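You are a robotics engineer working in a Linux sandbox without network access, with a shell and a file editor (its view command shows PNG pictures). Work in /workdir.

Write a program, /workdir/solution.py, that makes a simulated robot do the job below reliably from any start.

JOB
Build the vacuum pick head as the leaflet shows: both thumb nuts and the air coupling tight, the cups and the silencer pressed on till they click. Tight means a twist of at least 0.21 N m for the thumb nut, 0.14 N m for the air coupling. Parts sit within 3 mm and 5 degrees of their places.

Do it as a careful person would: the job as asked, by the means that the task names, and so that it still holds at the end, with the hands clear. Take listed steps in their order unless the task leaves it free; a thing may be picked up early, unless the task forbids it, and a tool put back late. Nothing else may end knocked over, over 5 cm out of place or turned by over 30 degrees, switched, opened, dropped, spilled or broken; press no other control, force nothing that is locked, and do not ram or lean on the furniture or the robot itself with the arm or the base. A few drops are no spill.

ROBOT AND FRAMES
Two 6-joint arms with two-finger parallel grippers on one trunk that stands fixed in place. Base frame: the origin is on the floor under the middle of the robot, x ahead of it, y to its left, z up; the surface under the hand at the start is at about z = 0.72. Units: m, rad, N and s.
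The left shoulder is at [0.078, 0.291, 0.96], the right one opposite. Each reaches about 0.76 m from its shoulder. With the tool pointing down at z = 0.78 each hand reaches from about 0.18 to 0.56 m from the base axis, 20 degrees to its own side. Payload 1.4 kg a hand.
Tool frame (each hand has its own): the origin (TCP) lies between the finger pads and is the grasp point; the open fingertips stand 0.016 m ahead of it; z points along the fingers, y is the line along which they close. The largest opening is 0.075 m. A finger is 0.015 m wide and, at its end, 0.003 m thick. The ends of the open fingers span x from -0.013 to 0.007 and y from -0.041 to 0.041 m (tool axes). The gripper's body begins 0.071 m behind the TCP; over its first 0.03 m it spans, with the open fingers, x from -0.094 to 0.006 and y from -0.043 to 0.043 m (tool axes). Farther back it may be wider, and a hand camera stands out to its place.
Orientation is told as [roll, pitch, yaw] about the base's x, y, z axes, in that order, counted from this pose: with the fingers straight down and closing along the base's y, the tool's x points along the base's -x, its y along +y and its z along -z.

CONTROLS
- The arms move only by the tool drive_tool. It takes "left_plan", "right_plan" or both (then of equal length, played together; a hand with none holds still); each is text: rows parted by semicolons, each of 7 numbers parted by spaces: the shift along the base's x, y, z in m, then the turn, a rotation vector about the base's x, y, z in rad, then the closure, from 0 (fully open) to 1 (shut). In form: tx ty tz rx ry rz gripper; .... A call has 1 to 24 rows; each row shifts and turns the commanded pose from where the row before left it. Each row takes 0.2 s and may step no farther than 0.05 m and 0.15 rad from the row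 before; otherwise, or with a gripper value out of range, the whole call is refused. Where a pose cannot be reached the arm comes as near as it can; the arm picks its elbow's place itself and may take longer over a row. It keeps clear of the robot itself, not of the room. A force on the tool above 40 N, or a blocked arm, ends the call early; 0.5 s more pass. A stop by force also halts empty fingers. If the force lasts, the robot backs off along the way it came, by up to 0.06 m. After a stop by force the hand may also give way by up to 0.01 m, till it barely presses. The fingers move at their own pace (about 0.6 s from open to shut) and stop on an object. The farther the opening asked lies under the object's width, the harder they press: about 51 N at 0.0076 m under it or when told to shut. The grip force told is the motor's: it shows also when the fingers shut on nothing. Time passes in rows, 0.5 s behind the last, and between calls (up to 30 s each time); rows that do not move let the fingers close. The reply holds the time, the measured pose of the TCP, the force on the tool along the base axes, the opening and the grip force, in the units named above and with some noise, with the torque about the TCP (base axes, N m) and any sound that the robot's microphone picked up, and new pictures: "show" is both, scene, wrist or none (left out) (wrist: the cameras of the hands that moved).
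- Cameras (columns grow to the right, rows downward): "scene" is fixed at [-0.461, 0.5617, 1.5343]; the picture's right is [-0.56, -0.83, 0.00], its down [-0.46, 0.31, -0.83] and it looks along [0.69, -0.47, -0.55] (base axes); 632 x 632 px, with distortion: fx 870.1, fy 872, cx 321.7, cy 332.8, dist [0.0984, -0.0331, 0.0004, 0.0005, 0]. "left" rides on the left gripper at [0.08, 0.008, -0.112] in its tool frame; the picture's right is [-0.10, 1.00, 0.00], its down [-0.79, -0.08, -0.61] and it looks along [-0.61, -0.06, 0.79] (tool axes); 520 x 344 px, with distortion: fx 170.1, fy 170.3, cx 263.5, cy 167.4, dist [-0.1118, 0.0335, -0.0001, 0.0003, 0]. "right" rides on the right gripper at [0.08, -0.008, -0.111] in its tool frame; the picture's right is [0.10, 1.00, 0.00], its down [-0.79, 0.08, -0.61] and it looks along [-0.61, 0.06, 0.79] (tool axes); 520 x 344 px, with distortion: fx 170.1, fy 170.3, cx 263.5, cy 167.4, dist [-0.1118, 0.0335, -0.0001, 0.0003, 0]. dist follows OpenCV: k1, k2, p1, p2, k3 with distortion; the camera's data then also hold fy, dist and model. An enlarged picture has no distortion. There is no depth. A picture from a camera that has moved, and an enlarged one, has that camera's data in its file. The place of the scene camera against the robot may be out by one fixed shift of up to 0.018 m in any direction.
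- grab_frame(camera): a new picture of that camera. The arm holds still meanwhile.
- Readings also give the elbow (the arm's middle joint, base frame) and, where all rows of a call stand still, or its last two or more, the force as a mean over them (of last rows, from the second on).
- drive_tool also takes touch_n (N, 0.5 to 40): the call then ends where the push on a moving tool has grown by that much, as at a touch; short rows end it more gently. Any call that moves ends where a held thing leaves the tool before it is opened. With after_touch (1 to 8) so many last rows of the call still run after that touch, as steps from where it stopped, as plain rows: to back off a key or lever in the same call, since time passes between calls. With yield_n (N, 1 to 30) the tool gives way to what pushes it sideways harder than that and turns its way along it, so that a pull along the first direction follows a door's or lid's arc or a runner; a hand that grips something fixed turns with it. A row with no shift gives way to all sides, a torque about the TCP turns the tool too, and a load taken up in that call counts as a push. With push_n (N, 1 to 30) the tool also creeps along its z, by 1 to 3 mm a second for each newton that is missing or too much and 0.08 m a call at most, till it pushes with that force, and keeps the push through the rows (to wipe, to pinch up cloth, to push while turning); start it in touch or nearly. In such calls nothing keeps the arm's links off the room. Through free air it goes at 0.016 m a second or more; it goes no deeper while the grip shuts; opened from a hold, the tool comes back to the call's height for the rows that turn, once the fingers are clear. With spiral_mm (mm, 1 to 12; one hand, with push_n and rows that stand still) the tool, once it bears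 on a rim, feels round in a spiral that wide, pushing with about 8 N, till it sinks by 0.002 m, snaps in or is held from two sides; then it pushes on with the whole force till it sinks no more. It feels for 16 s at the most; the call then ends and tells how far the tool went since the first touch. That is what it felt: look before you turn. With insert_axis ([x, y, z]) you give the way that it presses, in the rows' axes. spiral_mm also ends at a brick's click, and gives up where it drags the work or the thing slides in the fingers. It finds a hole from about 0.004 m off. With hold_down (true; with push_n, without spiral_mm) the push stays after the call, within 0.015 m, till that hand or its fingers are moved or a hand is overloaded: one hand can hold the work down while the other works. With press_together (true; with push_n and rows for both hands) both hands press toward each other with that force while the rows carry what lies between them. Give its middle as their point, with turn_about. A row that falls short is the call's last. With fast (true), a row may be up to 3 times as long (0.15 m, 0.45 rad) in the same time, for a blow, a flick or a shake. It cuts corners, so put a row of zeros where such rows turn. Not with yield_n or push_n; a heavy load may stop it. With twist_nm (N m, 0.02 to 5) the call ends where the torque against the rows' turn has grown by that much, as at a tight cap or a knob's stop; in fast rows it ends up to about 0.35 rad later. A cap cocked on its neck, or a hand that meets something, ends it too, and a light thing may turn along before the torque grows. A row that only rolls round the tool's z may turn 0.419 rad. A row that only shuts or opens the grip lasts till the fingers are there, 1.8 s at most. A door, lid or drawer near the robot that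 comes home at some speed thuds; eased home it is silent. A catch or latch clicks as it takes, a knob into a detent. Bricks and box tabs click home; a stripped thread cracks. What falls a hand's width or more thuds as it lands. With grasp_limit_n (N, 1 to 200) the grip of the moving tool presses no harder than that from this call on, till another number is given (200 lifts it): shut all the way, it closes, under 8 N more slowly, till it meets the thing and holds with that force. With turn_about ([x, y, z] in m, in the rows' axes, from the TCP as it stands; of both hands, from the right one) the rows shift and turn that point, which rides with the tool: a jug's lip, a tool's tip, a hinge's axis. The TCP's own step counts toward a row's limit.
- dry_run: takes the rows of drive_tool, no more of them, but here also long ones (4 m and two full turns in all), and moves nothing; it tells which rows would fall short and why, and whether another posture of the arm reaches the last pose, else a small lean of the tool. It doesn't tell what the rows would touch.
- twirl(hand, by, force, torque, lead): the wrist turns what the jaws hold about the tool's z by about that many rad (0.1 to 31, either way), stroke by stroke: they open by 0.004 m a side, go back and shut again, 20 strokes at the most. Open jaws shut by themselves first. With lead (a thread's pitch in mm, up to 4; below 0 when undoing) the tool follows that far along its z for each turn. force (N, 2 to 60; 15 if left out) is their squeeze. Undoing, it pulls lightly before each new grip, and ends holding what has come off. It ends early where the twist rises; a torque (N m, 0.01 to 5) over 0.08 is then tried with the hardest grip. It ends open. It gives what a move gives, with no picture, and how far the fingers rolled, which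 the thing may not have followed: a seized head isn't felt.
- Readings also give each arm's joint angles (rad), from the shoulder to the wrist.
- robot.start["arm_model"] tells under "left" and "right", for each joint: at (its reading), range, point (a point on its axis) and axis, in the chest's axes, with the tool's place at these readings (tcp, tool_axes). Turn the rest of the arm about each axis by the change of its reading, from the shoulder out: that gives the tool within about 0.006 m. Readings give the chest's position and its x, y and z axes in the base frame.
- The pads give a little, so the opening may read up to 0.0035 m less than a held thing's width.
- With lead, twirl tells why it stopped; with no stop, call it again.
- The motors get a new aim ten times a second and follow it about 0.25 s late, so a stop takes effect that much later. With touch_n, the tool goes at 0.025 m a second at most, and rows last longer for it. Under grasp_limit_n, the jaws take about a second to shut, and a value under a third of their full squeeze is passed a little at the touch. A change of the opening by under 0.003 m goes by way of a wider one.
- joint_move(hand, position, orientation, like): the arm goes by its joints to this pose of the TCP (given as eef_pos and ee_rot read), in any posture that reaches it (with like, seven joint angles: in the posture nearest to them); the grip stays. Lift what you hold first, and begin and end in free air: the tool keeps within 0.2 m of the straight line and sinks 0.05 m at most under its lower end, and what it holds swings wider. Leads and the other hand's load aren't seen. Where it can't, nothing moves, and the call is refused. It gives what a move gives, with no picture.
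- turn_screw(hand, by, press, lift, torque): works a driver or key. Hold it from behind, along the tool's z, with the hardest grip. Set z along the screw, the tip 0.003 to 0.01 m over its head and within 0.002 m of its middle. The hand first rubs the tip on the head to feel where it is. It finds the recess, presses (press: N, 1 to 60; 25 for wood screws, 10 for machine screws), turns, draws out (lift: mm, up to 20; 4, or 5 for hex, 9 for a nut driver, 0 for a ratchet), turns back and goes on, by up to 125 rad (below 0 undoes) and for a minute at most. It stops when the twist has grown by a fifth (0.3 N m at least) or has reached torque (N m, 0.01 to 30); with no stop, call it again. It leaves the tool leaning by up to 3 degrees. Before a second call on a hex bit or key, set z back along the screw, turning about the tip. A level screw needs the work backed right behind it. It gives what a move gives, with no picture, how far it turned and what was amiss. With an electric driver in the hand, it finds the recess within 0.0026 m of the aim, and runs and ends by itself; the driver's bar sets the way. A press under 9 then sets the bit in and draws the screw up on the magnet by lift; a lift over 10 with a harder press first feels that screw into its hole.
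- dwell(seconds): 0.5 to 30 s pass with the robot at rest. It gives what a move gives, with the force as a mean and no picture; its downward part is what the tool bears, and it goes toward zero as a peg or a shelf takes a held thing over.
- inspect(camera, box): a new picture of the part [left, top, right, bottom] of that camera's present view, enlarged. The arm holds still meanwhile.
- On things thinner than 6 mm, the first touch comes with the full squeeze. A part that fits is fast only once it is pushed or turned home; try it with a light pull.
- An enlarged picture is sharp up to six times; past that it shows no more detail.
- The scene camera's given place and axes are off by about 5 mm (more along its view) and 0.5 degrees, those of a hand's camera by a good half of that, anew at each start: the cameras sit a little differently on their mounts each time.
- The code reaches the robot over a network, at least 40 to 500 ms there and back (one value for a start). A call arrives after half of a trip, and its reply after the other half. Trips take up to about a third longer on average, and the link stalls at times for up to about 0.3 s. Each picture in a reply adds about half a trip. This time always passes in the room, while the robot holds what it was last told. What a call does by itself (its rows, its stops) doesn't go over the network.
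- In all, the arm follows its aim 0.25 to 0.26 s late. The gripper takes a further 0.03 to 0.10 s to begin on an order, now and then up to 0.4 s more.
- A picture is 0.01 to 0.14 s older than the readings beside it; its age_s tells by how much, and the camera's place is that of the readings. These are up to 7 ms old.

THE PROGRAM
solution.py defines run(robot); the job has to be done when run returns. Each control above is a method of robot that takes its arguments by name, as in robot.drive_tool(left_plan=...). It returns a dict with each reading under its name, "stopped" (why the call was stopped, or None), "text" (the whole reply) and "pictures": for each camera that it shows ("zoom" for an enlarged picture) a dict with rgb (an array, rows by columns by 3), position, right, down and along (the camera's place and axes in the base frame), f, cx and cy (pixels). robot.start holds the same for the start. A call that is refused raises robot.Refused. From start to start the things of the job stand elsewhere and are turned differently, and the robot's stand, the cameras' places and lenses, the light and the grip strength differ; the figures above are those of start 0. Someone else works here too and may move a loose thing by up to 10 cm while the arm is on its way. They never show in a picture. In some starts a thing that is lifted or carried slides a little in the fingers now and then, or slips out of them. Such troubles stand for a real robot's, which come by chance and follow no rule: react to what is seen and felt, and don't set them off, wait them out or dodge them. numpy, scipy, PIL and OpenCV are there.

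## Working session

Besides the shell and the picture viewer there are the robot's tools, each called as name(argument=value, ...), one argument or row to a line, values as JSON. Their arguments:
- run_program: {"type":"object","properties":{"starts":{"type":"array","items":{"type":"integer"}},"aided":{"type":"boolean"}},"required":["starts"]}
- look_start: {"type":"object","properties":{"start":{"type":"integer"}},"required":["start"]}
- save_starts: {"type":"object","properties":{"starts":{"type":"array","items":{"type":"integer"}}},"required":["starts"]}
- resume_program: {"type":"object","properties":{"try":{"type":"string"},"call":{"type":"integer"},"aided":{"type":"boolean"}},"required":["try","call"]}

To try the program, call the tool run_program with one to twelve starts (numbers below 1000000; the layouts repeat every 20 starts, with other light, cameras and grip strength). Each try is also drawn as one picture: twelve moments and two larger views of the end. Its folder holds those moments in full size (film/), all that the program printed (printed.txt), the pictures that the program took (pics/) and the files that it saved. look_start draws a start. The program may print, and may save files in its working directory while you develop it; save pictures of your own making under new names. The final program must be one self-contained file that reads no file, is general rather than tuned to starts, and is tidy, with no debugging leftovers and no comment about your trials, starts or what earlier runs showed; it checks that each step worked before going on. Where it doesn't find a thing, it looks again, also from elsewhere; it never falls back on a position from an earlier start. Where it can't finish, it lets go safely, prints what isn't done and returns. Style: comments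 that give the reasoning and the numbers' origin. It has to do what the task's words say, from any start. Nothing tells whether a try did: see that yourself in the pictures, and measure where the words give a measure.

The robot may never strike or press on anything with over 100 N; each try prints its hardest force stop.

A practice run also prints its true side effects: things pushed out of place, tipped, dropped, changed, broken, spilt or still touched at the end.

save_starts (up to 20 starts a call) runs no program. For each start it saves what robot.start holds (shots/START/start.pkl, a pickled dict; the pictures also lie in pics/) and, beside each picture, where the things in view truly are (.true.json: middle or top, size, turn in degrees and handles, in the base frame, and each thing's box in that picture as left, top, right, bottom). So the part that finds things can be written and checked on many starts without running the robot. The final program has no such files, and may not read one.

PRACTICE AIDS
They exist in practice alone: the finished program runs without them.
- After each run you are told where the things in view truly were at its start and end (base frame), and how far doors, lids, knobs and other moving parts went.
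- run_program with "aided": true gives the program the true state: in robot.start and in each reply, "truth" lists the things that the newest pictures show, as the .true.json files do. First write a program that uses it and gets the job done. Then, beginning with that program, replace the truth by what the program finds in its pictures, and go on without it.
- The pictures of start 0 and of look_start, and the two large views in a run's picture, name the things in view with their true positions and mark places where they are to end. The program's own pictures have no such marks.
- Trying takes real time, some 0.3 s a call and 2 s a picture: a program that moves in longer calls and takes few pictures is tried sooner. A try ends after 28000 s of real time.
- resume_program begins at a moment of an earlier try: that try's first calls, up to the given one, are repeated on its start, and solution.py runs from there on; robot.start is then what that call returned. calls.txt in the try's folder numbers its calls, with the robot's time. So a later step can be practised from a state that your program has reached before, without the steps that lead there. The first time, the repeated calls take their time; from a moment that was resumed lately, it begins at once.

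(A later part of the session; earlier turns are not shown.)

```bash
cd /workdir && cat src/p55* src/p60*
```

```text
# ---------------------------------------------------------------- the job

EASY_REACH = 0.555  # m from an arm's axis, at which a place needs about 24 degrees of lean
# A lying part is taken with the tool leant toward its foot, as far as the table lets the camera down.
# Leant back by the rest of a right angle, the tool then holds it upright.
RAISING_LEANS = np.array([46, 40]) * DEG
ROLLS = np.array([0, -10, 10, -20, 20, -28, 28]) * DEG
SURVEY_SPOTS = {"left": [(0.37, 0.27), (0.58, 0.27), (0.37, 0)], "right": [(0.37, -0.27), (0.58, -0.27), (0.53, 0)]}
SURVEY_BOX = [153, 10, 373, 156]  # the part of the view above the fingers


class Job(Fitter):
    """Decides what is done next, and by which hand."""

    def __init__(self, robot):
        super().__init__(robot)
        self.steps = [[Place(STEM, x, 0, 0, -20) for x in HOLES],  # in the leaflet's order
                      [Place(KEEPER, 0, 0, 26, 4)],
                      [Place(NUT, x, 0, 24, 12) for x in STUDS],
                      [Place(CUP, x, 0, 34, 26) for x in HOLES],
                      [Place(COUPLING, *AIR_IN, 0, -8.8)],
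                      [Place(SILENCER, *EXHAUST, 0, -12)]]
        self.places = sum(self.steps, [])
        self.surveys = 0
        self.origin = None  # where the manifold was found

    def seat(self, place):
        """A part as it would stand in the room at that place."""
        return Thing(place.shape, self.belief.manifold @ place.frame)

    # ---- finding out where everything is

    def prepare(self):
        for hand in self.hands:
            hand.park()
        self.belief.place_manifold(flat_pose(0.5, 0, 0, 0), 50, 10)  # the middle of what the hands reach
        for hand in self.hands:
            self.use(hand)
            hand.calibrate_eye()
            if hand is self.hands[0]:
                self.find_manifold()
            self.persist(self.calibrate_arm)
        self.survey()
        self.origin = self.belief.manifold

    def find_manifold(self):
        """Searches 17 cm round the manifold's believed place, from several sides if need be."""
        believed = self.belief.manifold
        for swing, tilt in ((0, 25), (35, 30), (-35, 30), (0, 45)):
            if self.hand.face(believed[:3, 3], swing, tilt, 0.34):
                shot = self.manifold_shot(0.1)
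                found = self.search_manifold(shot, 0.17, np.arange(-180, 180, 5), 2.5 * MM)
                self.belief.place_manifold(shot.camera @ found, 50, 10)
                if self.fit_manifold(self.manifold_shot(0.04), 0.03, least=0.75):
                    return
                self.belief.place_manifold(believed, 50, 10)
        raise Trouble("the manifold is not found")

    def calibrate_arm(self):
        """Looks at the manifold from postures like those of the work, which shows how the joints are off."""
        hand, seen = self.hand, 0
        for along, swing, tilt, distance in ((0, 0, 25, 0.3), (0.07, 0, 30, 0.25), (0.07, 50, 25, 0.23),
                                             (0, -45, 40, 0.23), (-0.05, 10, 50, 0.23)):
            manifold = self.belief.manifold
            point = manifold[:3, 3] + manifold[:3, 0] * np.sign(manifold[1, 0]) * hand.sign * along
            if hand.face(point, swing, tilt, distance):
                span = 0.015 if seen else 0.05
                seen += self.fit_manifold(self.manifold_shot(span + 0.01), span, least=0.75)
        if seen < 3:
            raise Trouble(f"the {hand.side} hand does not see the manifold")

    def survey(self):
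        """Takes stock of the loose parts, each time from other sides."""
        swings = [(-40, 40), (-15, 60), (-60, 15)][self.surveys % 3]
        self.surveys += 1
        shots = []
        for hand in sorted(self.hands, key=lambda hand: hand is not self.hand):
            self.use(hand)
            for spot in SURVEY_SPOTS[hand.side]:
                shots += [hand.picture(SURVEY_BOX) for swing in swings if hand.face(np.r_[spot, TRAY_TOP], swing, 30, 0.36)]
                swings = swings[::-1]
        KEEP_SURVEY(self, shots)  #DBG
        bench, survey = self.bench, Survey(shots)
        bench.loose = []
        bench.take_stock(survey, self.lacking())
        for thing in [thing for thing in bench.loose if not bench.in_tray(thing) and thing.shape is not KEEPER]:
            bench.loose.remove(thing)
            self.examine(thing.middle, self.stray_shapes())
        for point in bench.clutter(survey) if self.stray_shapes() else []:
            self.examine(point, self.stray_shapes())
            if not self.stray_shapes():
                break
        STOCK(self); STATE(self, "survey")  #DBG

    def lacking(self):
        """How many parts of each shape are neither in their places nor known to lie about."""
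        return Counter(place.shape for place in self.places if not place.thing) - Counter(thing.shape for thing in self.bench.loose)

    def stray_shapes(self):
        return [shape for shape in self.lacking() if shape is not KEEPER]

    # ---- planning

    def ways_to_take(self, place, margin, rolls):
        """Yields (cost, hand, part, grip, yaw) for the ways to take a part for this place.

        Best is a grip that also suits the place. Otherwise the part will be set down and taken anew,
        which costs 10 each time.
        """
        shape, seat = place.shape, self.seat(place)
        things = [thing for thing in self.bench.loose if thing.shape is shape]
        on_manifold = [thing for thing in things if self.bench.floor(thing.waist) > TABLE + 30 * MM]
        things = on_manifold or things  # those are in the way
        for hand, lean, end in itertools.product(self.hands, LEANS, seat.yaws() or [None]):
            # The long plate is not swung round on its way.
            yaws = lambda thing: [thing.suited(end)] if shape is KEEPER else []
            putting = self.bench.gripping(hand, seat, Grip(lean, CLOSE_MARGIN), yaws(seat))[0]
            for thing in things:
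                for waist, roll in itertools.product(shape.waists if thing.lies else [shape.waist], rolls if thing.lies else [0]):
                    grip = Grip(lean, margin, waist, roll)
                    cost, yaw = self.bench.gripping(hand, thing, grip, yaws(thing))
                    cost += 2 * (lean + abs(roll)) + 2 * hand.distance(thing.waist) + 0.5 * (waist != shape.waist)
                    yield cost + (min(putting, 10) if thing.stands else 20 if thing.lies else 30), hand, thing, grip, yaw
        for hand, lean, thing in itertools.product(self.hands, RAISING_LEANS, things):
            if not thing.stands:
                grip = Grip(lean, margin, shape.waist)
                cost, yaw = self.bench.gripping(hand, thing, grip, thing.yaws()[:1])
                yield cost - 2 * lean + (12 if thing.lies else 22), hand, thing, grip, yaw

    def take(self, place):
        """Picks up a part for this place; with less margin, or rolled aside, only if nothing else will do."""
        for margin, rolls in ((LOOSE_MARGIN, [0]), (CLOSE_MARGIN, ROLLS)):
            ways = [way for way in self.ways_to_take(place, margin, rolls) if way[0] < math.inf]
            if ways:
                _, hand, thing, grip, yaw = min(ways, key=lambda way: way[0] + 10 * place.failures[way[1], way[3]])
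                SAY("plan", str(place), hand.side, _, thing.waist, thing.frame[:3, 2], yaw / DEG, "lean", grip.lean / DEG, grip.margin * 1e3, grip.waist * 1e3, "roll", grip.roll / DEG)  #DBG
                try:
                    self.use(hand)
                    return self.pick(thing, grip, yaw)
                except Trouble:
                    place.failures[hand, grip] += 1
                    raise
        hemmed = [thing for thing in self.bench.loose if thing.shape is place.shape and thing.examined]
        if not hemmed:
            raise Missing(f"no {place.shape.name} is found within reach")
        self.rake(hemmed[0])

    def fetch(self, place):
        """Gets a part into a hand that can bring it to the place. Returns the tool's yaw for that."""
        for _ in range(8):
            if not self.hand.held:
                self.take(place)
            if self.hand.held:
                hand, seat = self.hand, self.seat(place)
                yaws = seat.yaws() and [seat.suited(heading(hand.load[:3, 0]))]
                _, yaw = self.bench.stance(hand, lambda yaw: hand.holding(flat_pose(*seat.frame[:3, 3], yaw)),
                                           2 * place.shape.grip_radius + CLOSE_MARGIN, yaws=yaws, least=-0.02)
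                if yaw is not None:
                    return yaw
                self.lay_aside(self.nearer_hand(seat.waist))
        raise Trouble(f"no grip suits {place}")

    def lay_aside(self, taker):
        """Sets the held part down for that hand to take, as nearly upright as the grip allows."""
        hand, shape = self.hand, self.hand.held.shape
        for frame in self.rests(taker):
            opening = 2 * shape.radius + LOOSE_MARGIN
            if self.bench.stance(hand, lambda _: hand.holding(frame), opening, yaws=[heading(frame[:3, 1]) - 90 * DEG])[0] < 3:
                return self.set_down(frame)
        raise Trouble(f"there is no place to set the {shape.name} down")

    def rests(self, taker):
        """Yields frames at which the held part could be let go, the best first."""
        hand, shape = self.hand, self.hand.held.shape
        if shape is KEEPER:
            home = self.bench.keeper_home
            yield flat_pose(*home.frame[:3, 3], home.suited(heading(hand.load[:3, 0])))
            return
        spots = self.bench.free_spots(shape.radius + 20 * MM)
        spots = spots[np.minimum(hand.distance(spots), taker.distance(spots)) > 0.24]
        spots = spots[np.argsort(np.maximum(hand.distance(spots), taker.distance(spots)))][:60]
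        held_at = tilt_of(DOWN @ hand.held.frame[:3, :3])  # its tilt under an upright tool
        for tilt in np.r_[np.unique([0, shape.sway / 2, shape.sway]), np.array([90, 100, 180]) * DEG] * np.sign(held_at):
            if abs(tilt - held_at) > 55 * DEG:
                continue  # leant that far, the hand is sure to meet the table
            lying = 60 * DEG < abs(tilt) < 120 * DEG
            for swing, spot in itertools.product(sorted(np.arange(-160, 181, 20) * DEG, key=abs), spots[::1 + lying]):
                yaw = hand.bearing(spot) + swing + math.pi * (lying and tilt < 0)  # a lying part's foot goes ahead
                thing = Thing(shape, resting(shape, spot, leaning(yaw, tilt)))
                raising = lambda: self.bench.gripping(hand, thing, Grip(RAISING_LEANS[0], waist=shape.waist), thing.yaws()[:1])[0]
                # Turned far it cannot be raised, but it is out of the hand and can be turned farther.
                if abs(tilt) < 60 * DEG or abs(swing) > 90 * DEG or raising() < 1.5:
                    yield hand.clear_of_table(thing.frame)

    def stroke_for(self, place):
        """The hand, the grip and the two yaws of the longest stroke that turns a part at its place."""
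        seat, blocks = self.seat(place), self.bench.blocks(place.thing)
        points = hand_points(2 * place.shape.grip_radius + SWING_MARGIN)
        strokes = []
        for hand in self.hands:
            swings = np.arange(100, -101, -10)
            yaws = hand.bearing(seat.waist) + swings * DEG
            for lean in LEANS:
                grip = Grip(lean, SWING_MARGIN)
                targets = [grip.pose(seat, yaw) for yaw in yaws]
                room = [self.bench.room(carry(target, points), blocks) if hand.slack_at(target) > 0.06 else 0
                        for target in targets]
                # The hand comes down in the middle of the stroke.
                entries = [hand.slack_at(shifted(target, 40 * MM * UP)) > 0 for target in targets]
                for first in range(len(yaws)):
                    for last in range(first + 3, min(first + 15, len(yaws))):
                        least = min(room[first:last + 1])
                        if least > 0.5 * MM and entries[(first + last) // 2]:
                            # Long, centred on the arm's direction, upright, and 3 mm clear of all else.
                            worth = (swings[first] - swings[last] - 0.1 * abs(swings[first] + swings[last])
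                                     - 2 * lean / DEG - 15 * max(0, 3 - least / MM))
                            strokes.append((worth, hand, grip, yaws[[first, last]]))
        if not strokes:
            raise Trouble(f"no hand can turn {place}")
        return max(strokes, key=lambda stroke: stroke[0])[1:]

    # ---- working

    def work(self):
        self.prepare()
        self.persist(self.draw_near)
        for step in self.steps:
            # The farthest place first: it needs the most lean, which the nearest part allows best.
            hand = min(self.hands, key=lambda hand: sum(
                hand.distance(thing.waist) for thing in self.bench.loose if thing.shape is step[0].shape))
            for place in sorted(step, key=lambda place: -hand.distance(self.seat(place).waist)):
                self.persist(lambda: self.fill(place), place)

    def persist(self, action, place=None):
        """Tries an action up to six times, and takes stock anew between the tries."""
        for attempt in range(6):
            try:
                if attempt:
                    self.recover(place, keep_hold=attempt % 2)
                return action()
            except Trouble as trouble:
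                print(f"Not yet: {trouble}.")
                SAY("TROUBLE", trouble); STATE(self, trouble)  #DBG
        raise Trouble("six tries in a row have failed")

    def draw_near(self):
        """Drags the manifold toward the arms if its places need much lean, by well under 5 cm and 30 degrees."""
        seats = np.array([place.frame[:3, 3] for place in self.places])
        blocks = self.bench.surroundings()

        def cost(shift, spin):
            frame = shifted(self.origin, (-shift, 0, 0)) @ flat_pose(0, 0, 0, spin)
            farthest = np.min([hand.distance(carry(frame, seats)) for hand in self.hands], axis=0).max()
            blocked = beside(carry(frame, MANIFOLD_EDGES[:, :3]), blocks)[0].min() < 12 * MM
            return max(farthest, EASY_REACH) + 0.25 * shift + 0.02 * abs(spin) + blocked * (shift > 0), frame

        goal = min([cost(0, 0)] + [cost(shift * MM, spin * DEG) for shift in (24, 32, 40) for spin in range(-15, 16, 5)],
                   key=lambda choice: choice[0])[1]
        for _ in range(4):
            way_of = lambda stud: ((goal - self.belief.manifold) @ stud.frame)[:3, 3]
            stud = max(self.bench.fitted, key=lambda stud: norm(way_of(stud)))
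            if norm(way_of(stud)) < 12 * MM:
                return
            stances = [(*self.bench.gripping(hand, self.bench.placed(stud), Grip(lean), without=stud), lean, hand)
                       for hand in self.hands for lean in LEANS]
            _, yaw, lean, hand = min(stances, key=lambda stance: stance[0] + 2 * stance[2])
            if yaw is None:
                return
            self.use(hand)
            self.pull(stud, Grip(lean), yaw, way_of(stud))

    def fill(self, place):
        if not place.thing:
            self.insert(place, self.fetch(place))
        if place.shape in TIGHT:
            hand, grip, yaws = self.stroke_for(place)
            SAY("strokes", hand.side, grip.lean / DEG, (yaws - hand.bearing(self.seat(place).waist)) / DEG)  #DBG
            self.use(hand)
            self.screw(place, grip, yaws)
        height = self.height_over_seat(place)
        if height > (1.4 if place.shape in TIGHT else 2.2) * MM:  # the measure scatters by 0.3 mm, and 0.5 on the cups
            raise Trouble(f"{place} stands {height / MM:.0f} mm too high")
        place.done = True
        DONE(self, place, height)  #DBG

    def back_off(self):
        """Takes the hand straight up out of whatever it was doing."""
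        hand = self.hand
        with suppress(Trouble):  # the robot may tell of a slip only at the next move
            hand.relax()
        if not hand.held:
            hand.grip(min(FULL_OPENING, hand.opening + CLOSE_MARGIN))
        if hand.pose[2, 3] < TRAVEL_HEIGHT - 0.03:
            hand.move(hand.eased(shifted(hand.pose, UP * 45 * MM)), stride=12 * MM)

    def recover(self, place, keep_hold):
        """Finds out afresh how things stand. A part that is still held may be put down, as its grip may be to blame."""
        self.back_off()
        self.find_manifold()
        if self.hand.held:
            if not keep_hold:
                self.lay_aside(self.hand)
        elif place and not self.review(place):
            self.survey()

    def review(self, place):
        """Whether a part is seen at this place. One that is not down there counts as loose again."""
        seat = self.seat(place)
        self.use(self.nearer_hand(seat.waist))
        self.hand.face(seat.waist, 0, 45, 0.2)
        if place.thing:
            self.bench.fitted.remove(place.thing)
            place.thing = None
        try:
            height = self.height_over_seat(place)
        except Missing:
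            return False
        if height < (place.depth - 2 * MM if place.shape in TIGHT else 2 * MM):
            self.occupy(place, height)
        else:
            self.bench.loose.append(Thing(place.shape, shifted(self.seat(place).frame, UP * height)))
        return True

    def leave(self):
        """Puts down what is still held, and takes the hands clear."""
        self.back_off()
        if self.hand.held:
            self.lay_aside(self.hand)
        self.hand.park()
def run(robot):
    job = Job(robot)
    START(job, robot)  #DBG
    for stage in (job.work, job.leave):
        try:
            stage()
        except (Trouble, robot.Refused) as trouble:
            print(f"Stopped: {trouble}.")
        except Exception: import traceback; print(traceback.format_exc()[-1500:])  #DBG
    left = [str(place) for place in job.places if not place.done]
    print("Not done: " + "; ".join(left) + "." if left else "The pick head is built.")
    SAVE()  #DBG
```

```bash
cd /workdir && cat src/p10* src/p20*
```

```text
"""Builds the vacuum pick head in the leaflet's order: six stems, the keeper plate, two thumb nuts,
six cups, the air coupling and the silencer.

The holes forgive about a millimetre, but the soft arms lie centimetres from where their motors read.
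So the hand cameras measure everything. Each fits the edges of a part's model to an enlarged picture,
and a Kalman filter learns from the pictures of the manifold how the joints are off. A part is seen
before it is taken, in the fingers, and again in its place; the last millimetre is found by feel.
After any trouble the bench is surveyed anew, and what has fallen is picked up and stood upright.

Lengths are in metres and angles in radians, unless a table or a comment says otherwise.
"""

import itertools
import math
from collections import Counter
from contextlib import suppress
from typing import NamedTuple

import cv2
import numpy as np
from scipy.ndimage import map_coordinates
from scipy.spatial.transform import Rotation

MM = 0.001
DEG = math.pi / 180
UP = np.array([0.0, 0.0, 1.0])
DOWN = np.diag([-1.0, 1.0, -1.0])  # the tool's axes at roll = pitch = yaw = 0
inv = np.linalg.inv
norm = np.linalg.norm


# ---------------------------------------------------------------- poses (4 x 4 matrices)

def turn(vector):
    """Rotation matrix of a rotation vector."""
    return cv2.Rodrigues(np.asarray(vector, float))[0]


def turn_of(matrix):
    """Rotation vector of a rotation matrix."""
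    return Rotation.from_matrix(matrix).as_rotvec()


def squared(axes):
    """The rotation matrix nearest to axes that were told with few digits."""
    return Rotation.from_matrix(axes).as_matrix()


def pose(place=(0, 0, 0), axes=None):
    result = np.eye(4)
    result[:3, 3] = place
    if axes is not None:
        result[:3, :3] = axes
    return result


def flat_pose(x, y, z, yaw):
    return pose((x, y, z), turn(UP * yaw))


def axis_pose(place, axis):
    """A frame whose z lies along the axis."""
    across = np.cross(UP, axis)
    return pose(place, turn(unit(across) * math.atan2(norm(across), axis[2])))


def nudge(frame, step):
    """The frame after a step (shift, turn) along and about its own axes."""
    return frame @ pose(step[:3], turn(step[3:]))


def step_between(first, second):
    """The step for which nudge(first, step) is second."""
    change = inv(first) @ second
    return np.r_[change[:3, 3], turn_of(change[:3, :3])]


def gap(first, second):
    """The shift and turn from one pose to another, in the base's axes."""
    return np.r_[second[:3, 3] - first[:3, 3], turn_of(second[:3, :3] @ first[:3, :3].T)]


def shifted(frame, shift):
    """The frame moved along the base's axes."""
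    return pose(frame[:3, 3] + shift, frame[:3, :3])


def carry(frame, points):
    return np.asarray(points) @ frame[:3, :3].T + frame[:3, 3]


def unit(vectors):
    return vectors / np.maximum(norm(vectors, axis=-1, keepdims=True), 1e-12)


def wrap(angle):
    return (angle + math.pi) % (2 * math.pi) - math.pi


def heading(vector):
    return math.atan2(vector[1], vector[0])


def toward(yaw):
    return np.array([math.cos(yaw), math.sin(yaw), 0.0])


def leaning(yaw, lean):
    """Axes with a level y, leant so that their lower end points toward yaw."""
    return turn(UP * yaw) @ turn((0, -lean, 0))


def tilt_of(axes):
    """The lean of such axes."""
    return math.atan2(axes[2, 0], axes[2, 2])


def tool_axes(yaw, lean):
    return leaning(yaw, lean) @ DOWN


def spread(shift, angle):
    """Covariance of a step, from standard deviations in mm and degrees (one or three each)."""
    return np.diag(np.r_[np.ones(3) * shift * MM, np.ones(3) * angle * DEG] ** 2)


def spread_about(frame, pivot, shift, angle):
    """The same for a frame that is in doubt along and about the axes of another frame."""
    local = inv(frame) @ pivot
    axes, place = local[:3, :3], local[:3, 3]
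    effect = np.block([[axes, np.cross(place, axes.T).T], [np.zeros((3, 3)), axes]])
    return effect @ spread(shift, angle) @ effect.T
# ---------------------------------------------------------------- the arms

TABLE = 0.72  # the frame that all estimates share is tied to the table at this height
JOINTS = [0, 1, 3, 4, 5, 6]  # the third of the seven readings belongs to no real joint
FULL_OPENING = 75 * MM
WRIST, WRIST_RADIUS = np.array([-44, 0, -166]) * MM, 45 * MM  # its middle in the tool's frame, and the room it takes
TRAVEL_HEIGHT = 0.875  # a held stem then passes 2 cm over the finished head

# How the true joints differ from the motors' readings, fitted to pictures of the manifold.
SAG = np.array([0, -2.6, 0.1, -6.5, -7.4, 0]) * DEG  # per metre of the hand's lever about the joint
HAND_WEIGHT_AT = np.array([-44, 0, -130]) * MM
BACKLASH = np.array([2.3, 0, 0, 0, 1.4, 0.65]) * 1e-3  # rad to either side
BACKLASH_TRAVEL = 0.003  # rad that the motor goes from the middle of the play to its end
STIFFNESS = np.array([80, 80, 80, 10, 10, 10])  # N m per rad that a command leads its joint


class Trouble(Exception):
    """A step that could not be done."""


class Missing(Trouble):
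    """A thing is not where it was thought to be."""


class Linkage:
    """Kinematics of one arm, as its motors read it."""

    def __init__(self, start, side):
        model = start["arm_model"][side]
        chest = np.array(start["chest position"])
        self.zero = np.array(model["at"])[JOINTS]
        self.points = np.array(model["point"])[JOINTS] + chest
        self.axes = unit(np.array(model["axis"])[JOINTS])
        self.low, self.high = np.array(model["range"])[JOINTS].T
        self.tool = pose(chest + model["tcp"], squared(np.transpose(model["tool_axes"])))
        self.foot = self.points[0]
        self.mirror = -np.sign(self.axes[0, 2])  # the right arm counts its swivels the other way

    def forward(self, joints):
        """The tool's pose, and the Jacobian of its shift and turn in base axes."""
        frame = np.eye(4)
        axes, points = np.empty((6, 3)), np.empty((6, 3))
        for i, angle in enumerate(joints - self.zero):
            axes[i], points[i] = frame[:3, :3] @ self.axes[i], carry(frame, self.points[i])
            spin = turn(self.axes[i] * angle)
            frame = frame @ pose(self.points[i] - spin @ self.points[i], spin)
        frame = frame @ self.tool
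        return frame, np.vstack([np.cross(axes, frame[:3, 3] - points).T, axes.T])

    def inverse(self, target, joints=None):
        """The joint angles for a pose with the elbow up, or None if it is out of reach."""
        if joints is None:
            bearing = heading(target[:3, 3] - 0.2 * target[:3, 2] - self.foot)
            roll = wrap(heading(target[:3, 1]) - 90 * DEG - bearing)
            joints = np.array([-self.mirror * bearing, 0.7, 1.4, 0.8, 1.57, self.mirror * roll])
        joints = joints.copy()
        for _ in range(20):
            frame, jacobian = self.forward(joints)
            miss = gap(frame, target)
            if np.abs(miss).max() < 1e-6:
                return joints
            change = jacobian.T @ np.linalg.solve(jacobian @ jacobian.T + 1e-6 * np.eye(6), miss)
            joints += change * min(1, 0.4 / np.abs(change).max())
            joints[2] = max(joints[2], 0.3)  # the elbow is straight at 0.24 rad
        return None

    def slack(self, joints):
        """How far (rad) the posture is from a joint's stop or from a stretched elbow."""
        return min((joints - self.low).min(), (self.high - joints).min(), (joints[2] - 0.45) / 2)


class Belief:
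    """A Kalman filter over what is unknown about both arms and the manifold's place.

    Each arm has 15 numbers: six joint offsets, the shift of its foot, and a small rest of the
    tool's pose that is forgotten as the arm moves. The last three are the manifold's x, y and yaw.
    """

    ARM = np.r_[np.array([1.5, 0.4, 0.6, 2, 3.5, 3]) * DEG, np.array([8, 4, 3]) * MM, [0.5 * MM] * 3, [0.15 * DEG] * 3]
    MANIFOLD = slice(30, 33)

    def __init__(self):
        self.mean = np.zeros(33)
        self.mean[[1, 16]] = -1.1 * DEG  # the shoulder always hangs that much beside its reading
        self.cov = np.diag(np.r_[self.ARM, self.ARM, 1, 1, 1] ** 2)

    def fade(self, part, keep, deviations):
        """Keeps that share of some numbers and makes up the rest with fresh doubt."""
        self.mean[part] *= keep
        self.cov[part] *= keep
        self.cov[:, part] *= keep
        self.cov[part, part] += np.diag(np.square(deviations)) * (1 - keep ** 2)

    def update(self, effect, expected, step, information):
        """Takes in a fitted pose: effect maps the state to it, expected was its covariance before."""
        shared = self.cov @ effect.T
        self.mean += shared @ np.linalg.solve(expected, step)
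        self.cov -= shared @ information @ np.linalg.solve(np.eye(6) + expected @ information, shared.T)
        self.cov = (self.cov + self.cov.T) / 2

    @property
    def manifold(self):
        x, y, yaw = self.mean[self.MANIFOLD]
        return flat_pose(x, y, TABLE + MANIFOLD_HEIGHT, yaw)

    def place_manifold(self, frame, shift, angle):
        """Starts afresh on the manifold's place, with that doubt in mm and degrees."""
        self.fade(self.MANIFOLD, 0, [shift * MM, shift * MM, angle * DEG])
        self.mean[self.MANIFOLD] = frame[0, 3], frame[1, 3], heading(frame[:3, 0])

    def jostle_manifold(self, shift, angle):
        """Adds to the doubt about the manifold's place, as it lies loose and has been worked on."""
        self.cov[self.MANIFOLD, self.MANIFOLD] += np.diag([shift * MM, shift * MM, angle * DEG]) ** 2


class Arm:
    """Moves one hand by its true pose, which is the reading corrected by the belief."""

    def __init__(self, robot, side, belief):
        self.robot, self.side, self.belief = robot, side, belief
        self.sign = 1 if side == "left" else -1
        self.part = slice(0, 15) if side == "left" else slice(15, 30)
        self.linkage = Linkage(robot.start, side)
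        self.joints = np.array(robot.start[side + "_joint angles"])[JOINTS]
        self.play = np.zeros(6)  # where each joint is in its backlash, -1 to 1
        self.lead = np.zeros(6)  # by how much the command leads each joint
        self.told_opening = FULL_OPENING
        self.settled = True
        self.heard = ""
        self.read(robot.start)
        self.command = self.joints.copy()

    def read(self, reply):
        value = lambda name: reply[f"{self.side}_{name}"]
        told = pose(value("eef_pos"), Rotation.from_euler("xyz", value("ee_rot")).as_matrix() @ DOWN)
        # The pose is told with more digits than the joint angles.
        rounded = np.array(value("joint angles"))[JOINTS]
        joints = self.linkage.inverse(told, rounded)
        joints = rounded if joints is None else joints
        moved = joints - self.joints
        self.joints = joints
        self.play = np.clip(self.play + moved / BACKLASH_TRAVEL, -1, 1)
        self.opening = value("gripper_width")
        self.force = np.array(reply.get(f"{self.side}_mean force", value("force")))  #DBG
        self.twist = value("moment")[2]
        self.heard += str(reply.get("heard", ""))
        way = np.abs(moved).sum()
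        first = self.part.start
        self.belief.fade(slice(first + 9, first + 15), math.exp(-way / 0.6), Belief.ARM[9:])
        self.belief.fade(slice(first, first + 6), 1 - 1e-4 * min(way, 1), Belief.ARM[:6])

    def true_pose(self, joints, errors=None, play=0):
        errors = self.belief.mean[self.part] if errors is None else errors
        frame, jacobian = self.linkage.forward(joints)
        lever = jacobian[2] + np.cross(jacobian[3:].T, frame[:3, :3] @ HAND_WEIGHT_AT)[:, 2]
        frame = self.linkage.forward(joints + errors[:6] + SAG * lever - BACKLASH * play)[0]
        return nudge(shifted(frame, errors[6:9]), errors[9:])

    @property
    def pose(self):
        return self.true_pose(self.joints, play=self.play)

    def joints_for(self, target, guess=None, play=0):
        """The readings at which the tool truly has this pose, or None."""
        joints = self.linkage.inverse(target, guess) if guess is None else guess
        for _ in range(3):
            if joints is None:
                return None
            joints = self.linkage.inverse(self.linkage.forward(joints)[0] @ inv(self.true_pose(joints, play=play)) @ target, joints)
        return joints

    def slack_at(self, target):
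        # The wrist lies 0.17 m behind the tool's origin; a quick test spares most hopeless searches.
        joints = None if self.distance(carry(target, -0.17 * UP)) > 0.54 else self.joints_for(target)
        return -math.inf if joints is None else self.linkage.slack(joints)

    def reach(self, target, guess=None, play=0):
        joints = self.joints_for(target, guess, play)
        if joints is None or self.linkage.slack(joints) < -0.08:
            raise Trouble(f"the {self.side} hand cannot reach {target[:3, 3].round(3)}")
        return joints

    def nearby(self, target):
        """The readings for a pose so near that the backlash stays as it is."""
        return self.reach(target, self.joints, self.play)

    def wrist(self, target):
        """The middle of the wrist and of the motor that stands out from it, with the tool at this pose."""
        middle = carry(target, WRIST)
        outward = unit(np.cross(target[:3, 2], np.cross(UP, toward(self.bearing(middle)))))
        return middle + np.array([[0], [35], [70]]) * MM * outward

    def bearing(self, point):
        return heading(point - self.linkage.foot)

    def distance(self, points):
        return norm((points - self.linkage.foot)[..., :2], axis=-1)

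    def call(self, name, **arguments):
        reply = getattr(self.robot, name)(**arguments)
        LOG(self, name, arguments, reply)  #DBG
        return reply

    def drive(self, path, opening=None, still=0, **options):
        """Commands the joints through the postures, and then stands for so many rows.

        Returns whether a limit on the twist among the options has ended the move.
        """
        corners = [self.command] + list(path)
        path = corners[:1] + [joints for a, b in zip(corners, corners[1:]) for joints in self.between(a, b, 0.048)]
        path += corners[-1:] * still
        self.told_opening = self.told_opening if opening is None else opening
        frames = [self.linkage.forward(joints)[0] for joints in path]
        rows = [" ".join(f"{v:.6f}" for v in (*gap(a, b), 1 - self.told_opening / FULL_OPENING))
                for a, b in zip(frames, frames[1:])]
        for first in range(0, len(rows), 24):  # the most rows that a call takes
            reply = self.call("drive_tool", **{self.side + "_plan": ";".join(rows[first:first + 24])}, **options)
            self.command, self.settled = path[:first + 25][-1], False
            self.read(reply)
            if reply["stopped"] or "out of reach" in reply["text"]:
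                self.command = self.joints.copy()  # the robot goes on from where it has got to
                if "twist_nm" in options and any(word in str(reply["stopped"]) for word in ("twist", "torque")):
                    return True
                if reply["stopped"] or first + 24 < len(rows):
                    raise Trouble(f"the {self.side} hand was stopped: {reply['stopped'] or 'out of reach'}")
        return False

    def between(self, first, last, stride):
        """Postures from one to another whose rows keep within the stride and the limit on turns."""
        count = 1
        while True:
            path = np.linspace(first, last, count + 1)
            frames = [self.linkage.forward(joints)[0] for joints in path]
            steps = np.array([gap(a, b) for a, b in zip(frames, frames[1:])])
            excess = max(norm(steps[:, :3], axis=1).max() / stride, norm(steps[:, 3:], axis=1).max() / 0.135)
            if excess <= 1:
                return list(path[1:])
            count = max(count + 1, int(count * excess))

    def route(self, targets, stride):
        """Postures along straight lines through true poses; the joints share out the turning."""
        path, joints, place = [], self.joints, self.pose[:3, 3]
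        for target in targets:
            leg = self.between(joints, self.reach(target), stride)
            for count, posture in enumerate(leg, 1):
                frame = self.true_pose(posture)
                frame[:3, 3] = place + (target[:3, 3] - place) * count / len(leg)
                straight = self.joints_for(frame, posture)
                if straight is not None and self.linkage.slack(straight) > 0:
                    posture = straight
                path += self.between(joints, posture, stride * 1.1)
                joints = posture
            place = target[:3, 3]
        return path

    def move(self, *targets, stride=0.04, **options):
        """Goes through the poses; the arm comes to rest some millimetres off the last."""
        path = np.array(self.route(targets, stride))
        path += (self.command - self.joints) * np.linspace(1, 0, len(path) + 1)[1:, None]
        self.drive(path, **options)
        self.lead = 0.7 * (self.command - self.joints)

    def correct(self, target, stride=0.01, **options):
        """A short step to the pose, with the command leading by what the joints have trailed so far.

        Every move ends with a fresh scatter of about 0.6 mm, so the lead is a running mean.
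        """
        self.drive(self.between(self.command, self.nearby(target) + self.lead, stride), **options)
        self.lead += 0.45 * (self.command - self.joints - self.lead)

    def line_up(self, target, tolerance, **options):
        """Corrects until the tool is that near to the vertical through the pose, four times at most."""
        for _ in range(4):
            self.correct(target, **options)
            if norm(gap(self.pose, target)[:2]) < tolerance:
                return

    def effort(self, force, point):
        """The lead of the joints' commands with which the hand presses down on a point with that force."""
        jacobian = self.linkage.forward(self.joints)[1]
        return -force * jacobian.T @ np.r_[UP, np.cross(point - self.pose[:3, 3], UP)] / STIFFNESS

    def relax(self, force=0):
        """Takes the command back to where the arm is, so that it presses down with only that force."""
        self.lead = np.zeros(6)
        self.drive(self.between(self.command, self.joints + self.effort(force, self.pose[:3, 3]), 0.025))

    def grip(self, opening, **options):
        self.drive([], opening=opening, still=2, **options)

    def eased(self, target):
        """The pose, leant outward as far as it takes to reach it."""
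        across = np.cross(toward(self.bearing(target[:3, 3])), UP)
        for lean in np.arange(0, 40, 3) * DEG:
            leant = pose(target[:3, 3], turn(across * lean) @ target[:3, :3])
            if self.slack_at(leant) > 0.03:
                return leant
        return target

    def travel(self, target, **options):
        """Goes up, across and down to a pose."""
        height = max(TRAVEL_HEIGHT, target[2, 3])
        corners = [self.eased(shifted(end, UP * (min(height, end[2, 3] + 0.13) - end[2, 3])))
                   for end in (self.pose, target) if end[2, 3] < height - 0.01]
        self.move(*corners, target, **options)

    def park(self):
        """Gets out of the other arm's way, high over the near corner of the table."""
        home = pose((0.22, 0.4 * self.sign, 0.95), DOWN)
        if norm(gap(self.pose, home)[:3]) > 0.05:
            self.travel(home)

    def settle(self):
        """Lets the arm come to rest, so that the readings fit the next picture. Stretched out, it swings longer."""
        for _ in range(4):
            if not self.settled:
                before = self.pose
                self.read(self.call("dwell", seconds=0.5))
                self.settled = norm(gap(before, self.pose)[:3]) < 2 * MM
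```

```bash
cd /workdir && cat src/p45* && cat dev/tight.py && sed -n 1,80p src/p35*
```

```text
# ---------------------------------------------------------------- what stands where

PAD = np.array([-1, 0, 7]) * MM  # the spot between the fingers, near their tips, that takes a part's axis
TIPS = np.array([(-5.3, 0, 15.3), (6, 0, 15.5)]) * MM
# Margins of the opening over a part's width: where there is room, while swinging round it, and among others.
LOOSE_MARGIN, SWING_MARGIN, CLOSE_MARGIN = 14 * MM, 10 * MM, 8 * MM
MANIFOLD_BOXES = np.array([(0, 142, 20), (-46, 54, 26)]) * MM  # the bar and the block: middle's y, half sizes


def block(frame, length, width, rounding, top):
    """An obstacle that rises from the table: a rectangle with rounded rim, by its half sizes."""
    return frame[0, 3], frame[1, 3], heading(frame[:3, 0]), length, width, rounding, top


# The robot's own platform, measured in the scene camera's pictures, with the margin that the arms keep.
PLATFORM = block(pose(), 0.16, 0.43, 0.015, 0.88)


def blocks_of(shape, frame):
    if shape is KEEPER:
        return [block(frame, *KEEPER.half_size, 0, frame[2, 3] + KEEPER.length)]
    if frame[2, 2] > 0.9:
        return [block(frame, 0, 0, radius, frame[2, 3] + height) for height, radius in zip(shape.heights, shape.radii)
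                if radius > shape.radii[shape.heights > height].max(initial=0)]
    middle, length = carry(frame, UP * shape.length / 2), (shape.length - shape.radius) / 2 * norm(frame[:2, 2])
    return [block(flat_pose(*middle, heading(frame[:3, 2])), length, 0, shape.radius, carry(frame, shape.hull)[:, 2].max())]


def beside(points, blocks):
    """For each obstacle and point, how far the point lies outside it as seen from above; and the tops."""
    x, y, yaw, length, width, rounding, top = np.array(blocks).T[..., None]
    dx, dy = points[:, 0] - x, points[:, 1] - y
    along = np.abs(dx * np.cos(yaw) + dy * np.sin(yaw)) - length
    across = np.abs(dy * np.cos(yaw) - dx * np.sin(yaw)) - width
    outside = np.hypot(np.maximum(along, 0), np.maximum(across, 0)) + np.minimum(np.maximum(along, across), 0)
    return outside - rounding, top


def clearance(points, blocks):
    """The least distance of the points from the obstacles and the table."""
    outside, top = beside(points, blocks)
    return min(np.maximum(outside, points[:, 2] - top).min(), points[:, 2].min() - TABLE)


def in_sight(points, eye, blocks):
    """Which points the eye sees past the obstacles, whose places are known to about 2 mm."""
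    if not blocks:
        return np.ones(len(points), bool)
    lines = points + np.arange(2, 100, 5)[:, None, None] * MM * unit(eye - points)
    outside, top = beside(lines.reshape(-1, 3), blocks)
    return (np.maximum(outside, lines[..., 2].ravel() - top).min(axis=0).reshape(lines.shape[:2]) > -1.5 * MM).all(axis=0)


def on_plan(image, points):
    """The values of a map of the plan under these points."""
    cells = ((points - PLAN[0, 0])[..., :2] / CELL).round().astype(int)
    return image[tuple(np.moveaxis(np.clip(cells, 0, np.array(image.shape) - 1), -1, 0))]


def resting(shape, spot, axes):
    """The frame with these axes at which a part has its middle over a spot and touches the spot's height."""
    hull = shape.hull @ axes.T
    return pose(spot - (*hull.mean(axis=0)[:2], hull[:, 2].min()), axes)


def upward(tool):
    """The steepest way up on which the fingers keep their distance from what lies between them."""
    return unit(UP - tool[:3, 1] * tool[2, 1])


class Grip(NamedTuple):
    """A way to take a part. The margin is that of the opening.

    The waist counts only for a part that does not stand, and the roll is about a lying part's axis.
    """

    lean: float
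    margin: float = LOOSE_MARGIN
    waist: float = 0.0
    roll: float = 0.0

    def opening(self, shape):
        return 2 * shape.grip_radius + self.margin

    def pose(self, thing, yaw, floor=TABLE):
        """The tool's pose, with the fingertips as low as the part or its floor allow."""
        axes = turn(toward(yaw) * self.roll) @ tool_axes(yaw, self.lean)
        dip = -((TIPS - PAD) @ axes[2]).min() + abs(axes[2, 1]) * (self.opening(thing.shape) / 2 + 3 * MM)
        if thing.shape is KEEPER:
            # The farther the arm has to lean, the nearer to its own end it takes the plate.
            spot = thing.frame[:3, 3] + UP * (1 * MM + dip) - toward(yaw) * 2 * MM * self.lean / DEG
        elif thing.stands:
            # The middle of a short span is kept midway between the edges of the leaning pads.
            low, high = thing.shape.grip_span
            spot = carry(thing.frame, UP * (low + dip))
            spot -= toward(yaw) * math.tan(self.lean) * max(0, dip - (high - low) / 2)
        else:
            # The pads must reach 2 mm past its axis.
            spot, most = carry(thing.frame, UP * self.waist), -((TIPS - PAD) @ tool_axes(0, self.lean)[2]).min() - 2 * MM
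            spot += upward(pose(axes=axes)) * np.clip((floor + 1.5 * MM + dip - spot[2]) / math.cos(self.roll), 0, most)
        return pose(spot - axes @ PAD, axes)


class Bench:
    """The things of the job, as far as they have been seen."""

    def __init__(self, belief):
        self.belief = belief
        self.loose = []
        self.fitted = [Thing(STUD, pose((x * MM, 0, 0))) for x in STUDS]
        self.trays, self.keeper_rest = [], []  # their obstacles
        self.keeper_home = None  # the keeper as it first lay there
        self.walls = np.full(PLAN.shape[:2], TABLE)  # the height of all that does not belong to the job
        self.inland = np.zeros(PLAN.shape[:2])  # the distance from the rim of the usable table

    def placed(self, thing):
        """A fitted part as it stands in the room."""
        return Thing(thing.shape, self.belief.manifold @ thing.frame)

    def surroundings(self, without=None):
        """The obstacles apart from the manifold and what is fitted to it."""
        return [PLATFORM] + self.trays + self.keeper_rest + [
            one for thing in self.loose if thing is not without for one in blocks_of(thing.shape, thing.frame)]

    def body(self):
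        """The manifold's own obstacles."""
        manifold = self.belief.manifold
        return [block(manifold @ pose((0, y, 0)), *size, 0, manifold[2, 3]) for y, *size in MANIFOLD_BOXES]

    def blocks(self, without=None):
        return self.surroundings(without) + self.body() + [
            one for thing in self.fitted if thing is not without for one in blocks_of(thing.shape, self.placed(thing).frame)]

    def blocks_near(self, point, without=None):
        """The obstacles that may hide a part there."""
        blocks = self.blocks(without)
        return [one for one, outside in zip(blocks, beside(point[None], blocks)[0]) if outside < 0.1]

    def floor(self, points):
        """The height of the flat thing under each point."""
        outside, top = beside(points.reshape(-1, 3), [one for one in self.blocks() if not one[5]])
        return np.where(outside < 0, top, TABLE).max(axis=0).reshape(points.shape[:-1])

    def in_tray(self, thing):
        """Whether a part stands on a tray."""
        return thing.stands and beside(thing.waist[None], self.trays)[0].min() < 0

    def room(self, points, blocks):
        """The clearance of the points, also from what does not belong to the job."""
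        return min(clearance(points, blocks), (points[:, 2] - on_plan(self.walls, points)).min())

    def take_stock(self, survey, wanted):
        """Finds the trays, the usable table and the wanted loose parts in a survey."""
        self.trays = []
        for _, tray in survey.plates(DARK, TRAY_TOP, TRAY_SIZE, 2):
            # The left tray has sockets, the right one short pegs, at a pitch of 50 mm.
            radius, height = (10 * MM, 12 * MM) if tray[1, 3] > 0 else (3 * MM, 5 * MM)
            self.trays += [block(tray, *TRAY_SIZE, 0, TRAY_TOP)] + [
                block(tray @ pose((x * MM, y * MM, 0)), 0, 0, radius, TRAY_TOP + height)
                for x in (-75, -25, 25, 75) for y in (-25, 25)]
        if wanted[KEEPER]:
            finds = [survey.plates(RED, TABLE + top * MM, KEEPER.half_size, 1)[0] for top in (8, 24)]
            score, top = max(finds, key=lambda find: find[0])
            SAY("keeper", [round(float(f[0]), 2) for f in finds])  #DBG
            if score > 0.5:
                self.loose.append(Thing(KEEPER, shifted(top, -UP * KEEPER.length)))
                if not self.keeper_rest:  # a spine with two crossbars
                    self.keeper_home = Thing(KEEPER, self.loose[-1].frame)
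                    self.keeper_rest = [block(top, 95 * MM, 8 * MM, 0, TABLE + 16 * MM)] + [
                        block(top @ pose((x * MM, 0, 0)), 8 * MM, 26 * MM, 0, TABLE + 24 * MM) for x in (-95, 95)]

        floor = self.floor(PLAN)
        table = np.uint8((survey.from_above(BARE, TABLE) > 0.5) | (floor > TABLE))
        table = cv2.morphologyEx(table, cv2.MORPH_CLOSE, np.ones((25, 25)))  # over the small parts
        self.inland = cv2.distanceTransform(table, cv2.DIST_L2, 3) * CELL
        # What stands behind the table's front edge is taken to rise as steeply as the leaflet.
        foreign = np.uint8((table == 0) & (np.cumsum(table, axis=0) > 0))
        self.walls = TABLE + math.tan(65 * DEG) * cv2.distanceTransform(foreign, cv2.DIST_L2, 3) * CELL

        manifold = self.belief.manifold
        for thing in self.fitted:
            if thing.shape is KEEPER:
                survey.hide_walls(manifold, KEEPER.outline, 0, 12)
            else:
                survey.hide(carry(manifold, np.maximum(carry(thing.frame, thing.shape.hull), (-1, -1, 0))))
        turned = {shape: count for shape, count in wanted.items() if shape is not KEEPER}
        self.loose += survey.parts(turned, floor, table > 0)
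        if wanted[COUPLING] > sum(thing.shape is COUPLING for thing in self.loose):
            self.loose += [Thing(COUPLING, thing.upended()) for thing in survey.parts({UPENDED_COUPLING: 1}, floor, table > 0)]

    def clutter(self, survey):
        """Yields spots on and beside the manifold that show edges which it does not have, the plainest first.

        Colours do not find metal on metal, nor a part that is half hidden.
        """
        manifold, floor = self.belief.manifold, self.floor(PLAN)
        survey.hide_walls(manifold, np.array(MANIFOLD_OUTLINE), -MANIFOLD_HEIGHT / MM, 0)
        for point in np.vstack([MANIFOLD_EDGES, circle_edges((*EXHAUST, 0), 15, LIGHT, 0, 32)])[:, :3]:
            survey.hide(carry(manifold, point + 2 * MM * np.vstack([np.eye(3), -np.eye(3)])))
        points = PLAN + np.multiply.outer(floor + 10 * MM, UP)
        edgy, seen = (cv2.GaussianBlur(image, (0, 0), 3.5) for image in survey.summed(EDGY, points))
        near = beside(PLAN.reshape(-1, 3), self.body())[0].min(axis=0).reshape(floor.shape) < 25 * MM
        scores = near * edgy / (seen + 1)
        for _ in range(6):
            cell = np.unravel_index(scores.argmax(), scores.shape)
            SAY("clutter", scores[cell], points[cell])  #DBG
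            yield points[cell]
            scores[norm(PLAN - PLAN[cell], axis=2) < 25 * MM] = 0

    def stance(self, hand, pose_at, opening, without=None, yaws=(), least=0.03):
        """The best yaw for the tool, as (cost, yaw); the cost is infinite if there is none.

        pose_at(yaw) gives the tool's pose. Cheap is what leaves room round the hand, keeps the joints
        off their stops, also 45 mm higher up, and turns the wrist little.
        """
        blocks, points = self.blocks(without), hand_points(opening)
        bearing = hand.bearing(pose_at(0)[:3, 3])
        best = math.inf, None
        for yaw in sorted(yaws or bearing + np.arange(-100, 101, 10) * DEG, key=lambda yaw: abs(wrap(yaw - bearing))):
            cost = 0.3 * abs(wrap(yaw - bearing))
            if cost > best[0]:
                break
            target = pose_at(yaw)
            room = min(self.room(carry(target, points), blocks), self.room(hand.wrist(target), blocks) - WRIST_RADIUS)
            cost += 2 * max(0, 1 - room / (5 * MM)) ** 2
            if room < -1 * MM or cost > best[0]:
                continue
            slack = hand.slack_at(shifted(target, 45 * MM * UP))
            if slack > least:
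                slack = min(slack, hand.slack_at(target))
                cost += 4 * max(0, 0.15 - slack)
                if slack > least and cost < best[0]:
                    best = cost, yaw
        return best

    def gripping(self, hand, thing, grip, yaws=(), without=None):
        """The stance in which a hand takes that grip on a thing."""
        floor = self.floor(thing.waist)
        return self.stance(hand, lambda yaw: grip.pose(thing, yaw, floor), grip.opening(thing.shape),
                           without or thing, yaws or thing.yaws())

    def free_spots(self, room):
        """Places on the bare table, well within its rim, with that much room round them."""
        spots = PLAN[::10, ::10].reshape(-1, 3) + UP * TABLE
        return spots[(on_plan(self.inland, spots) > room + 0.02) & (beside(spots, self.blocks())[0].min(axis=0) > room)]

    def assembly_edges(self, shot, frame, without=None):
        """The edges of the manifold and the fitted parts that show if it lies at this frame."""
        eye, mask = inv(frame)[:3, 3], shot.mask
        covers = []
        for thing in self.fitted:
            covers.append(np.zeros_like(mask))
            points = carry(thing.frame, thing.shape.hull)
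            points[:, 2] = np.maximum(points[:, 2], 0)
            shot.cover(covers[-1], carry(frame, points))
        standing = sum(cover for cover, thing in zip(covers, self.fitted) if thing.shape is not KEEPER)
        rows = [unmasked(shot, frame, MANIFOLD_EDGES, mask + sum(covers))]
        for cover, thing in zip(covers, self.fitted):
            if thing is without or thing.shape is STUD:
                continue
            edges = moved_edges(thing.frame, thing.shape.edges(carry(inv(thing.frame), eye)))
            if thing.shape is KEEPER:
                rows.append(unmasked(shot, frame, edges, mask + standing)[::2])
            else:
                rows.append(unmasked(shot, frame, above(edges, self.deck(thing)), mask + standing - cover))
        return np.vstack(rows)

    def deck(self, thing):
        """The height on the manifold below which a fitted part is hidden."""
        covered = thing.frame[1, 3] > -20 * MM and any(other.shape is KEEPER for other in self.fitted)
        return 13 * MM if covered and thing.shape is not KEEPER else 1 * MM
import sys,glob,re
for d in sorted(glob.glob('/workdir/runs/%s_start*'%sys.argv[1])):
    L=open(d+'/trace.txt').read().split('\n'); tw=[]; out=[]; man=[]
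    for l in L:
        m=re.match(r'\[\d+ \d+s\] tighten (-?[\d.]+)',l)
        if m: tw.append(m.group(1)[1:] if m.group(1)[0]=='0' else m.group(1))
        m=re.match(r'.*DONE the (\w+) at .* manifold (-?[\d.]+) (.*)',l)
        if m and m.group(1) in('nut','coupling'): out.append('%s h%s n%d [%s]'%(m.group(1)[0],m.group(2),len(tw),' '.join(tw[-5:]))); tw=[]
    print(d[-2:],' | '.join(out))
# ---------------------------------------------------------------- the things, measured in pictures (mm)

class Turned:
    """A turned part. Its frame stands in the middle of its lower end, with z along its axis.

    profile: (z, radius, channel) from the bottom up; the channel belongs to the stretch below.
    rings: (z, radius, channel, rise) of circles on its faces; bands: the same on its wall, with the rise upward.
    paint: (z, radius, colour) of spots on the side that faces the eye; the first has its main colour.
    The fingers take it within grip_span when it stands, and at one of the waists, best the first, when it lies.
    Let go at a tilt of up to sway (degrees, two thirds of the angle at which it would topple), it rights itself.
    """

    def __init__(self, name, profile, rings, paint, grip_radius, grip_span, waists, sway=0, bands=()):
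        self.name, self.paint = name, paint
        self.heights, self.radii = np.array([row[:2] for row in profile], float).T * MM
        self.channels = [row[2] for row in profile]
        self.length, self.radius = self.heights[-1], self.radii.max()
        self.grip_radius, self.grip_span, self.waists = grip_radius * MM, np.array(grip_span) * MM, np.array(waists) * MM
        self.waist, self.sway = self.waists[0], sway * DEG
        circles = [circle_edges((0, 0, z), r, *look, count=int(8 + 5 * r)) for z, r, *look in [*rings, *bands]]
        for band in circles[len(rings):]:
            band[:, 6:9] = UP
        self.rings = np.vstack([NO_EDGES] + circles)
        angles = np.arange(12) * math.pi / 6
        self.hull = np.array([(r * math.cos(a), r * math.sin(a), z)
                              for z, r in zip(self.heights, self.radii) for a in angles])

    def blocked(self, points, eye, both_ways):
        """Whether the lines of sight through these points pass through the part."""
        lengths = np.arange(-40 if both_ways else 1, 40, 0.7) * MM
        line = points[:, None] + lengths[:, None] * unit(eye - points)[:, None]
        room = np.interp(line[..., 2], self.heights, self.radii, left=0, right=0)
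        return (np.hypot(line[..., 0], line[..., 1]) < room - 0.15 * MM).any(axis=1)

    def edges(self, eye):
        """The outline and the rings, as seen from a point of the part's own frame."""
        corners = np.c_[np.r_[0, self.radii, 0], np.r_[self.heights[0], self.heights, self.length]]
        runs = np.diff(corners, axis=0)
        faces = unit(np.c_[runs[:, 1], -runs[:, 0]])  # outward normals, as (radial, axial)
        channels = self.channels + self.channels[-1:]
        rows = []
        for i, ((radial, axial), run) in enumerate(zip(faces, runs)):
            # A face turns away from the eye along two lines.
            if radial > 0.05:
                count = max(1, int(norm(run) / MM))
                r, z = (corners[i] + run * (np.arange(count)[:, None] + 0.5) / count).T
                cosine = (r - axial * (eye[2] - z) / radial) / max(norm(eye[:2]), 1e-6)
                r, z, cosine = (v[np.abs(cosine) < 1] for v in (r, z, cosine))
                for side in (-1, 1):
                    angles = heading(eye) + side * np.arccos(cosine)
                    out = np.c_[np.cos(angles), np.sin(angles), 0 * angles]
                    rows.append((out * r[:, None] + UP * z[:, None], out * radial + UP * axial, channels[i]))
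            # A rim is an outline where just one of its two faces is seen.
            if i and runs[i - 1, 0] * run[1] > runs[i - 1, 1] * run[0]:
                r, z = corners[i]
                angles = np.arange(0, 2 * math.pi, MM / r)
                out = np.c_[np.cos(angles), np.sin(angles), 0 * angles]
                points = out * r + UP * z
                below, above = (out * a + UP * b for a, b in faces[i - 1:i + 1])
                facing = [((eye - points) * normal).sum(axis=1, keepdims=True) for normal in (below, above)]
                rim = (facing[0] * facing[1] < 0)[:, 0]
                outward = unit(below * np.abs(facing[1]) + above * np.abs(facing[0]))
                rows.append((points[rim], outward[rim], channels[i if radial > 0.05 else i - 1]))
        outline = np.vstack([NO_EDGES] + [
            edge_points(points, unit(np.cross(outward, eye - points)), outward, channel, 0 if channel == LIGHT else -1)
            for points, outward, channel in rows if channel is not None])
        return np.vstack([outline[~self.blocked(outline[:, :3], eye, True)],
                          self.rings[~self.blocked(self.rings[:, :3], eye, False)]])


class Knurled(Turned):
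    """From above only its top face gives sharp edges, as the knurl mirrors what stands round it."""

    def edges(self, eye):
        edges = super().edges(eye)
        return above(edges, self.length - 0.1 * MM) if eye[2] > 0.25 * norm(eye) else edges


STEM = Turned("stem", [(0, 4.4, BRASS), (1.5, 5.9, BRASS), (4.5, 5.9, BRASS), (12, 5.9, None), (20, 5.9, BRASS),
                       (20, 9, BRASS), (24, 9, BRASS), (24, 5.8, BRASS), (44.6, 5.8, BRASS), (46, 4.3, BRASS),
```

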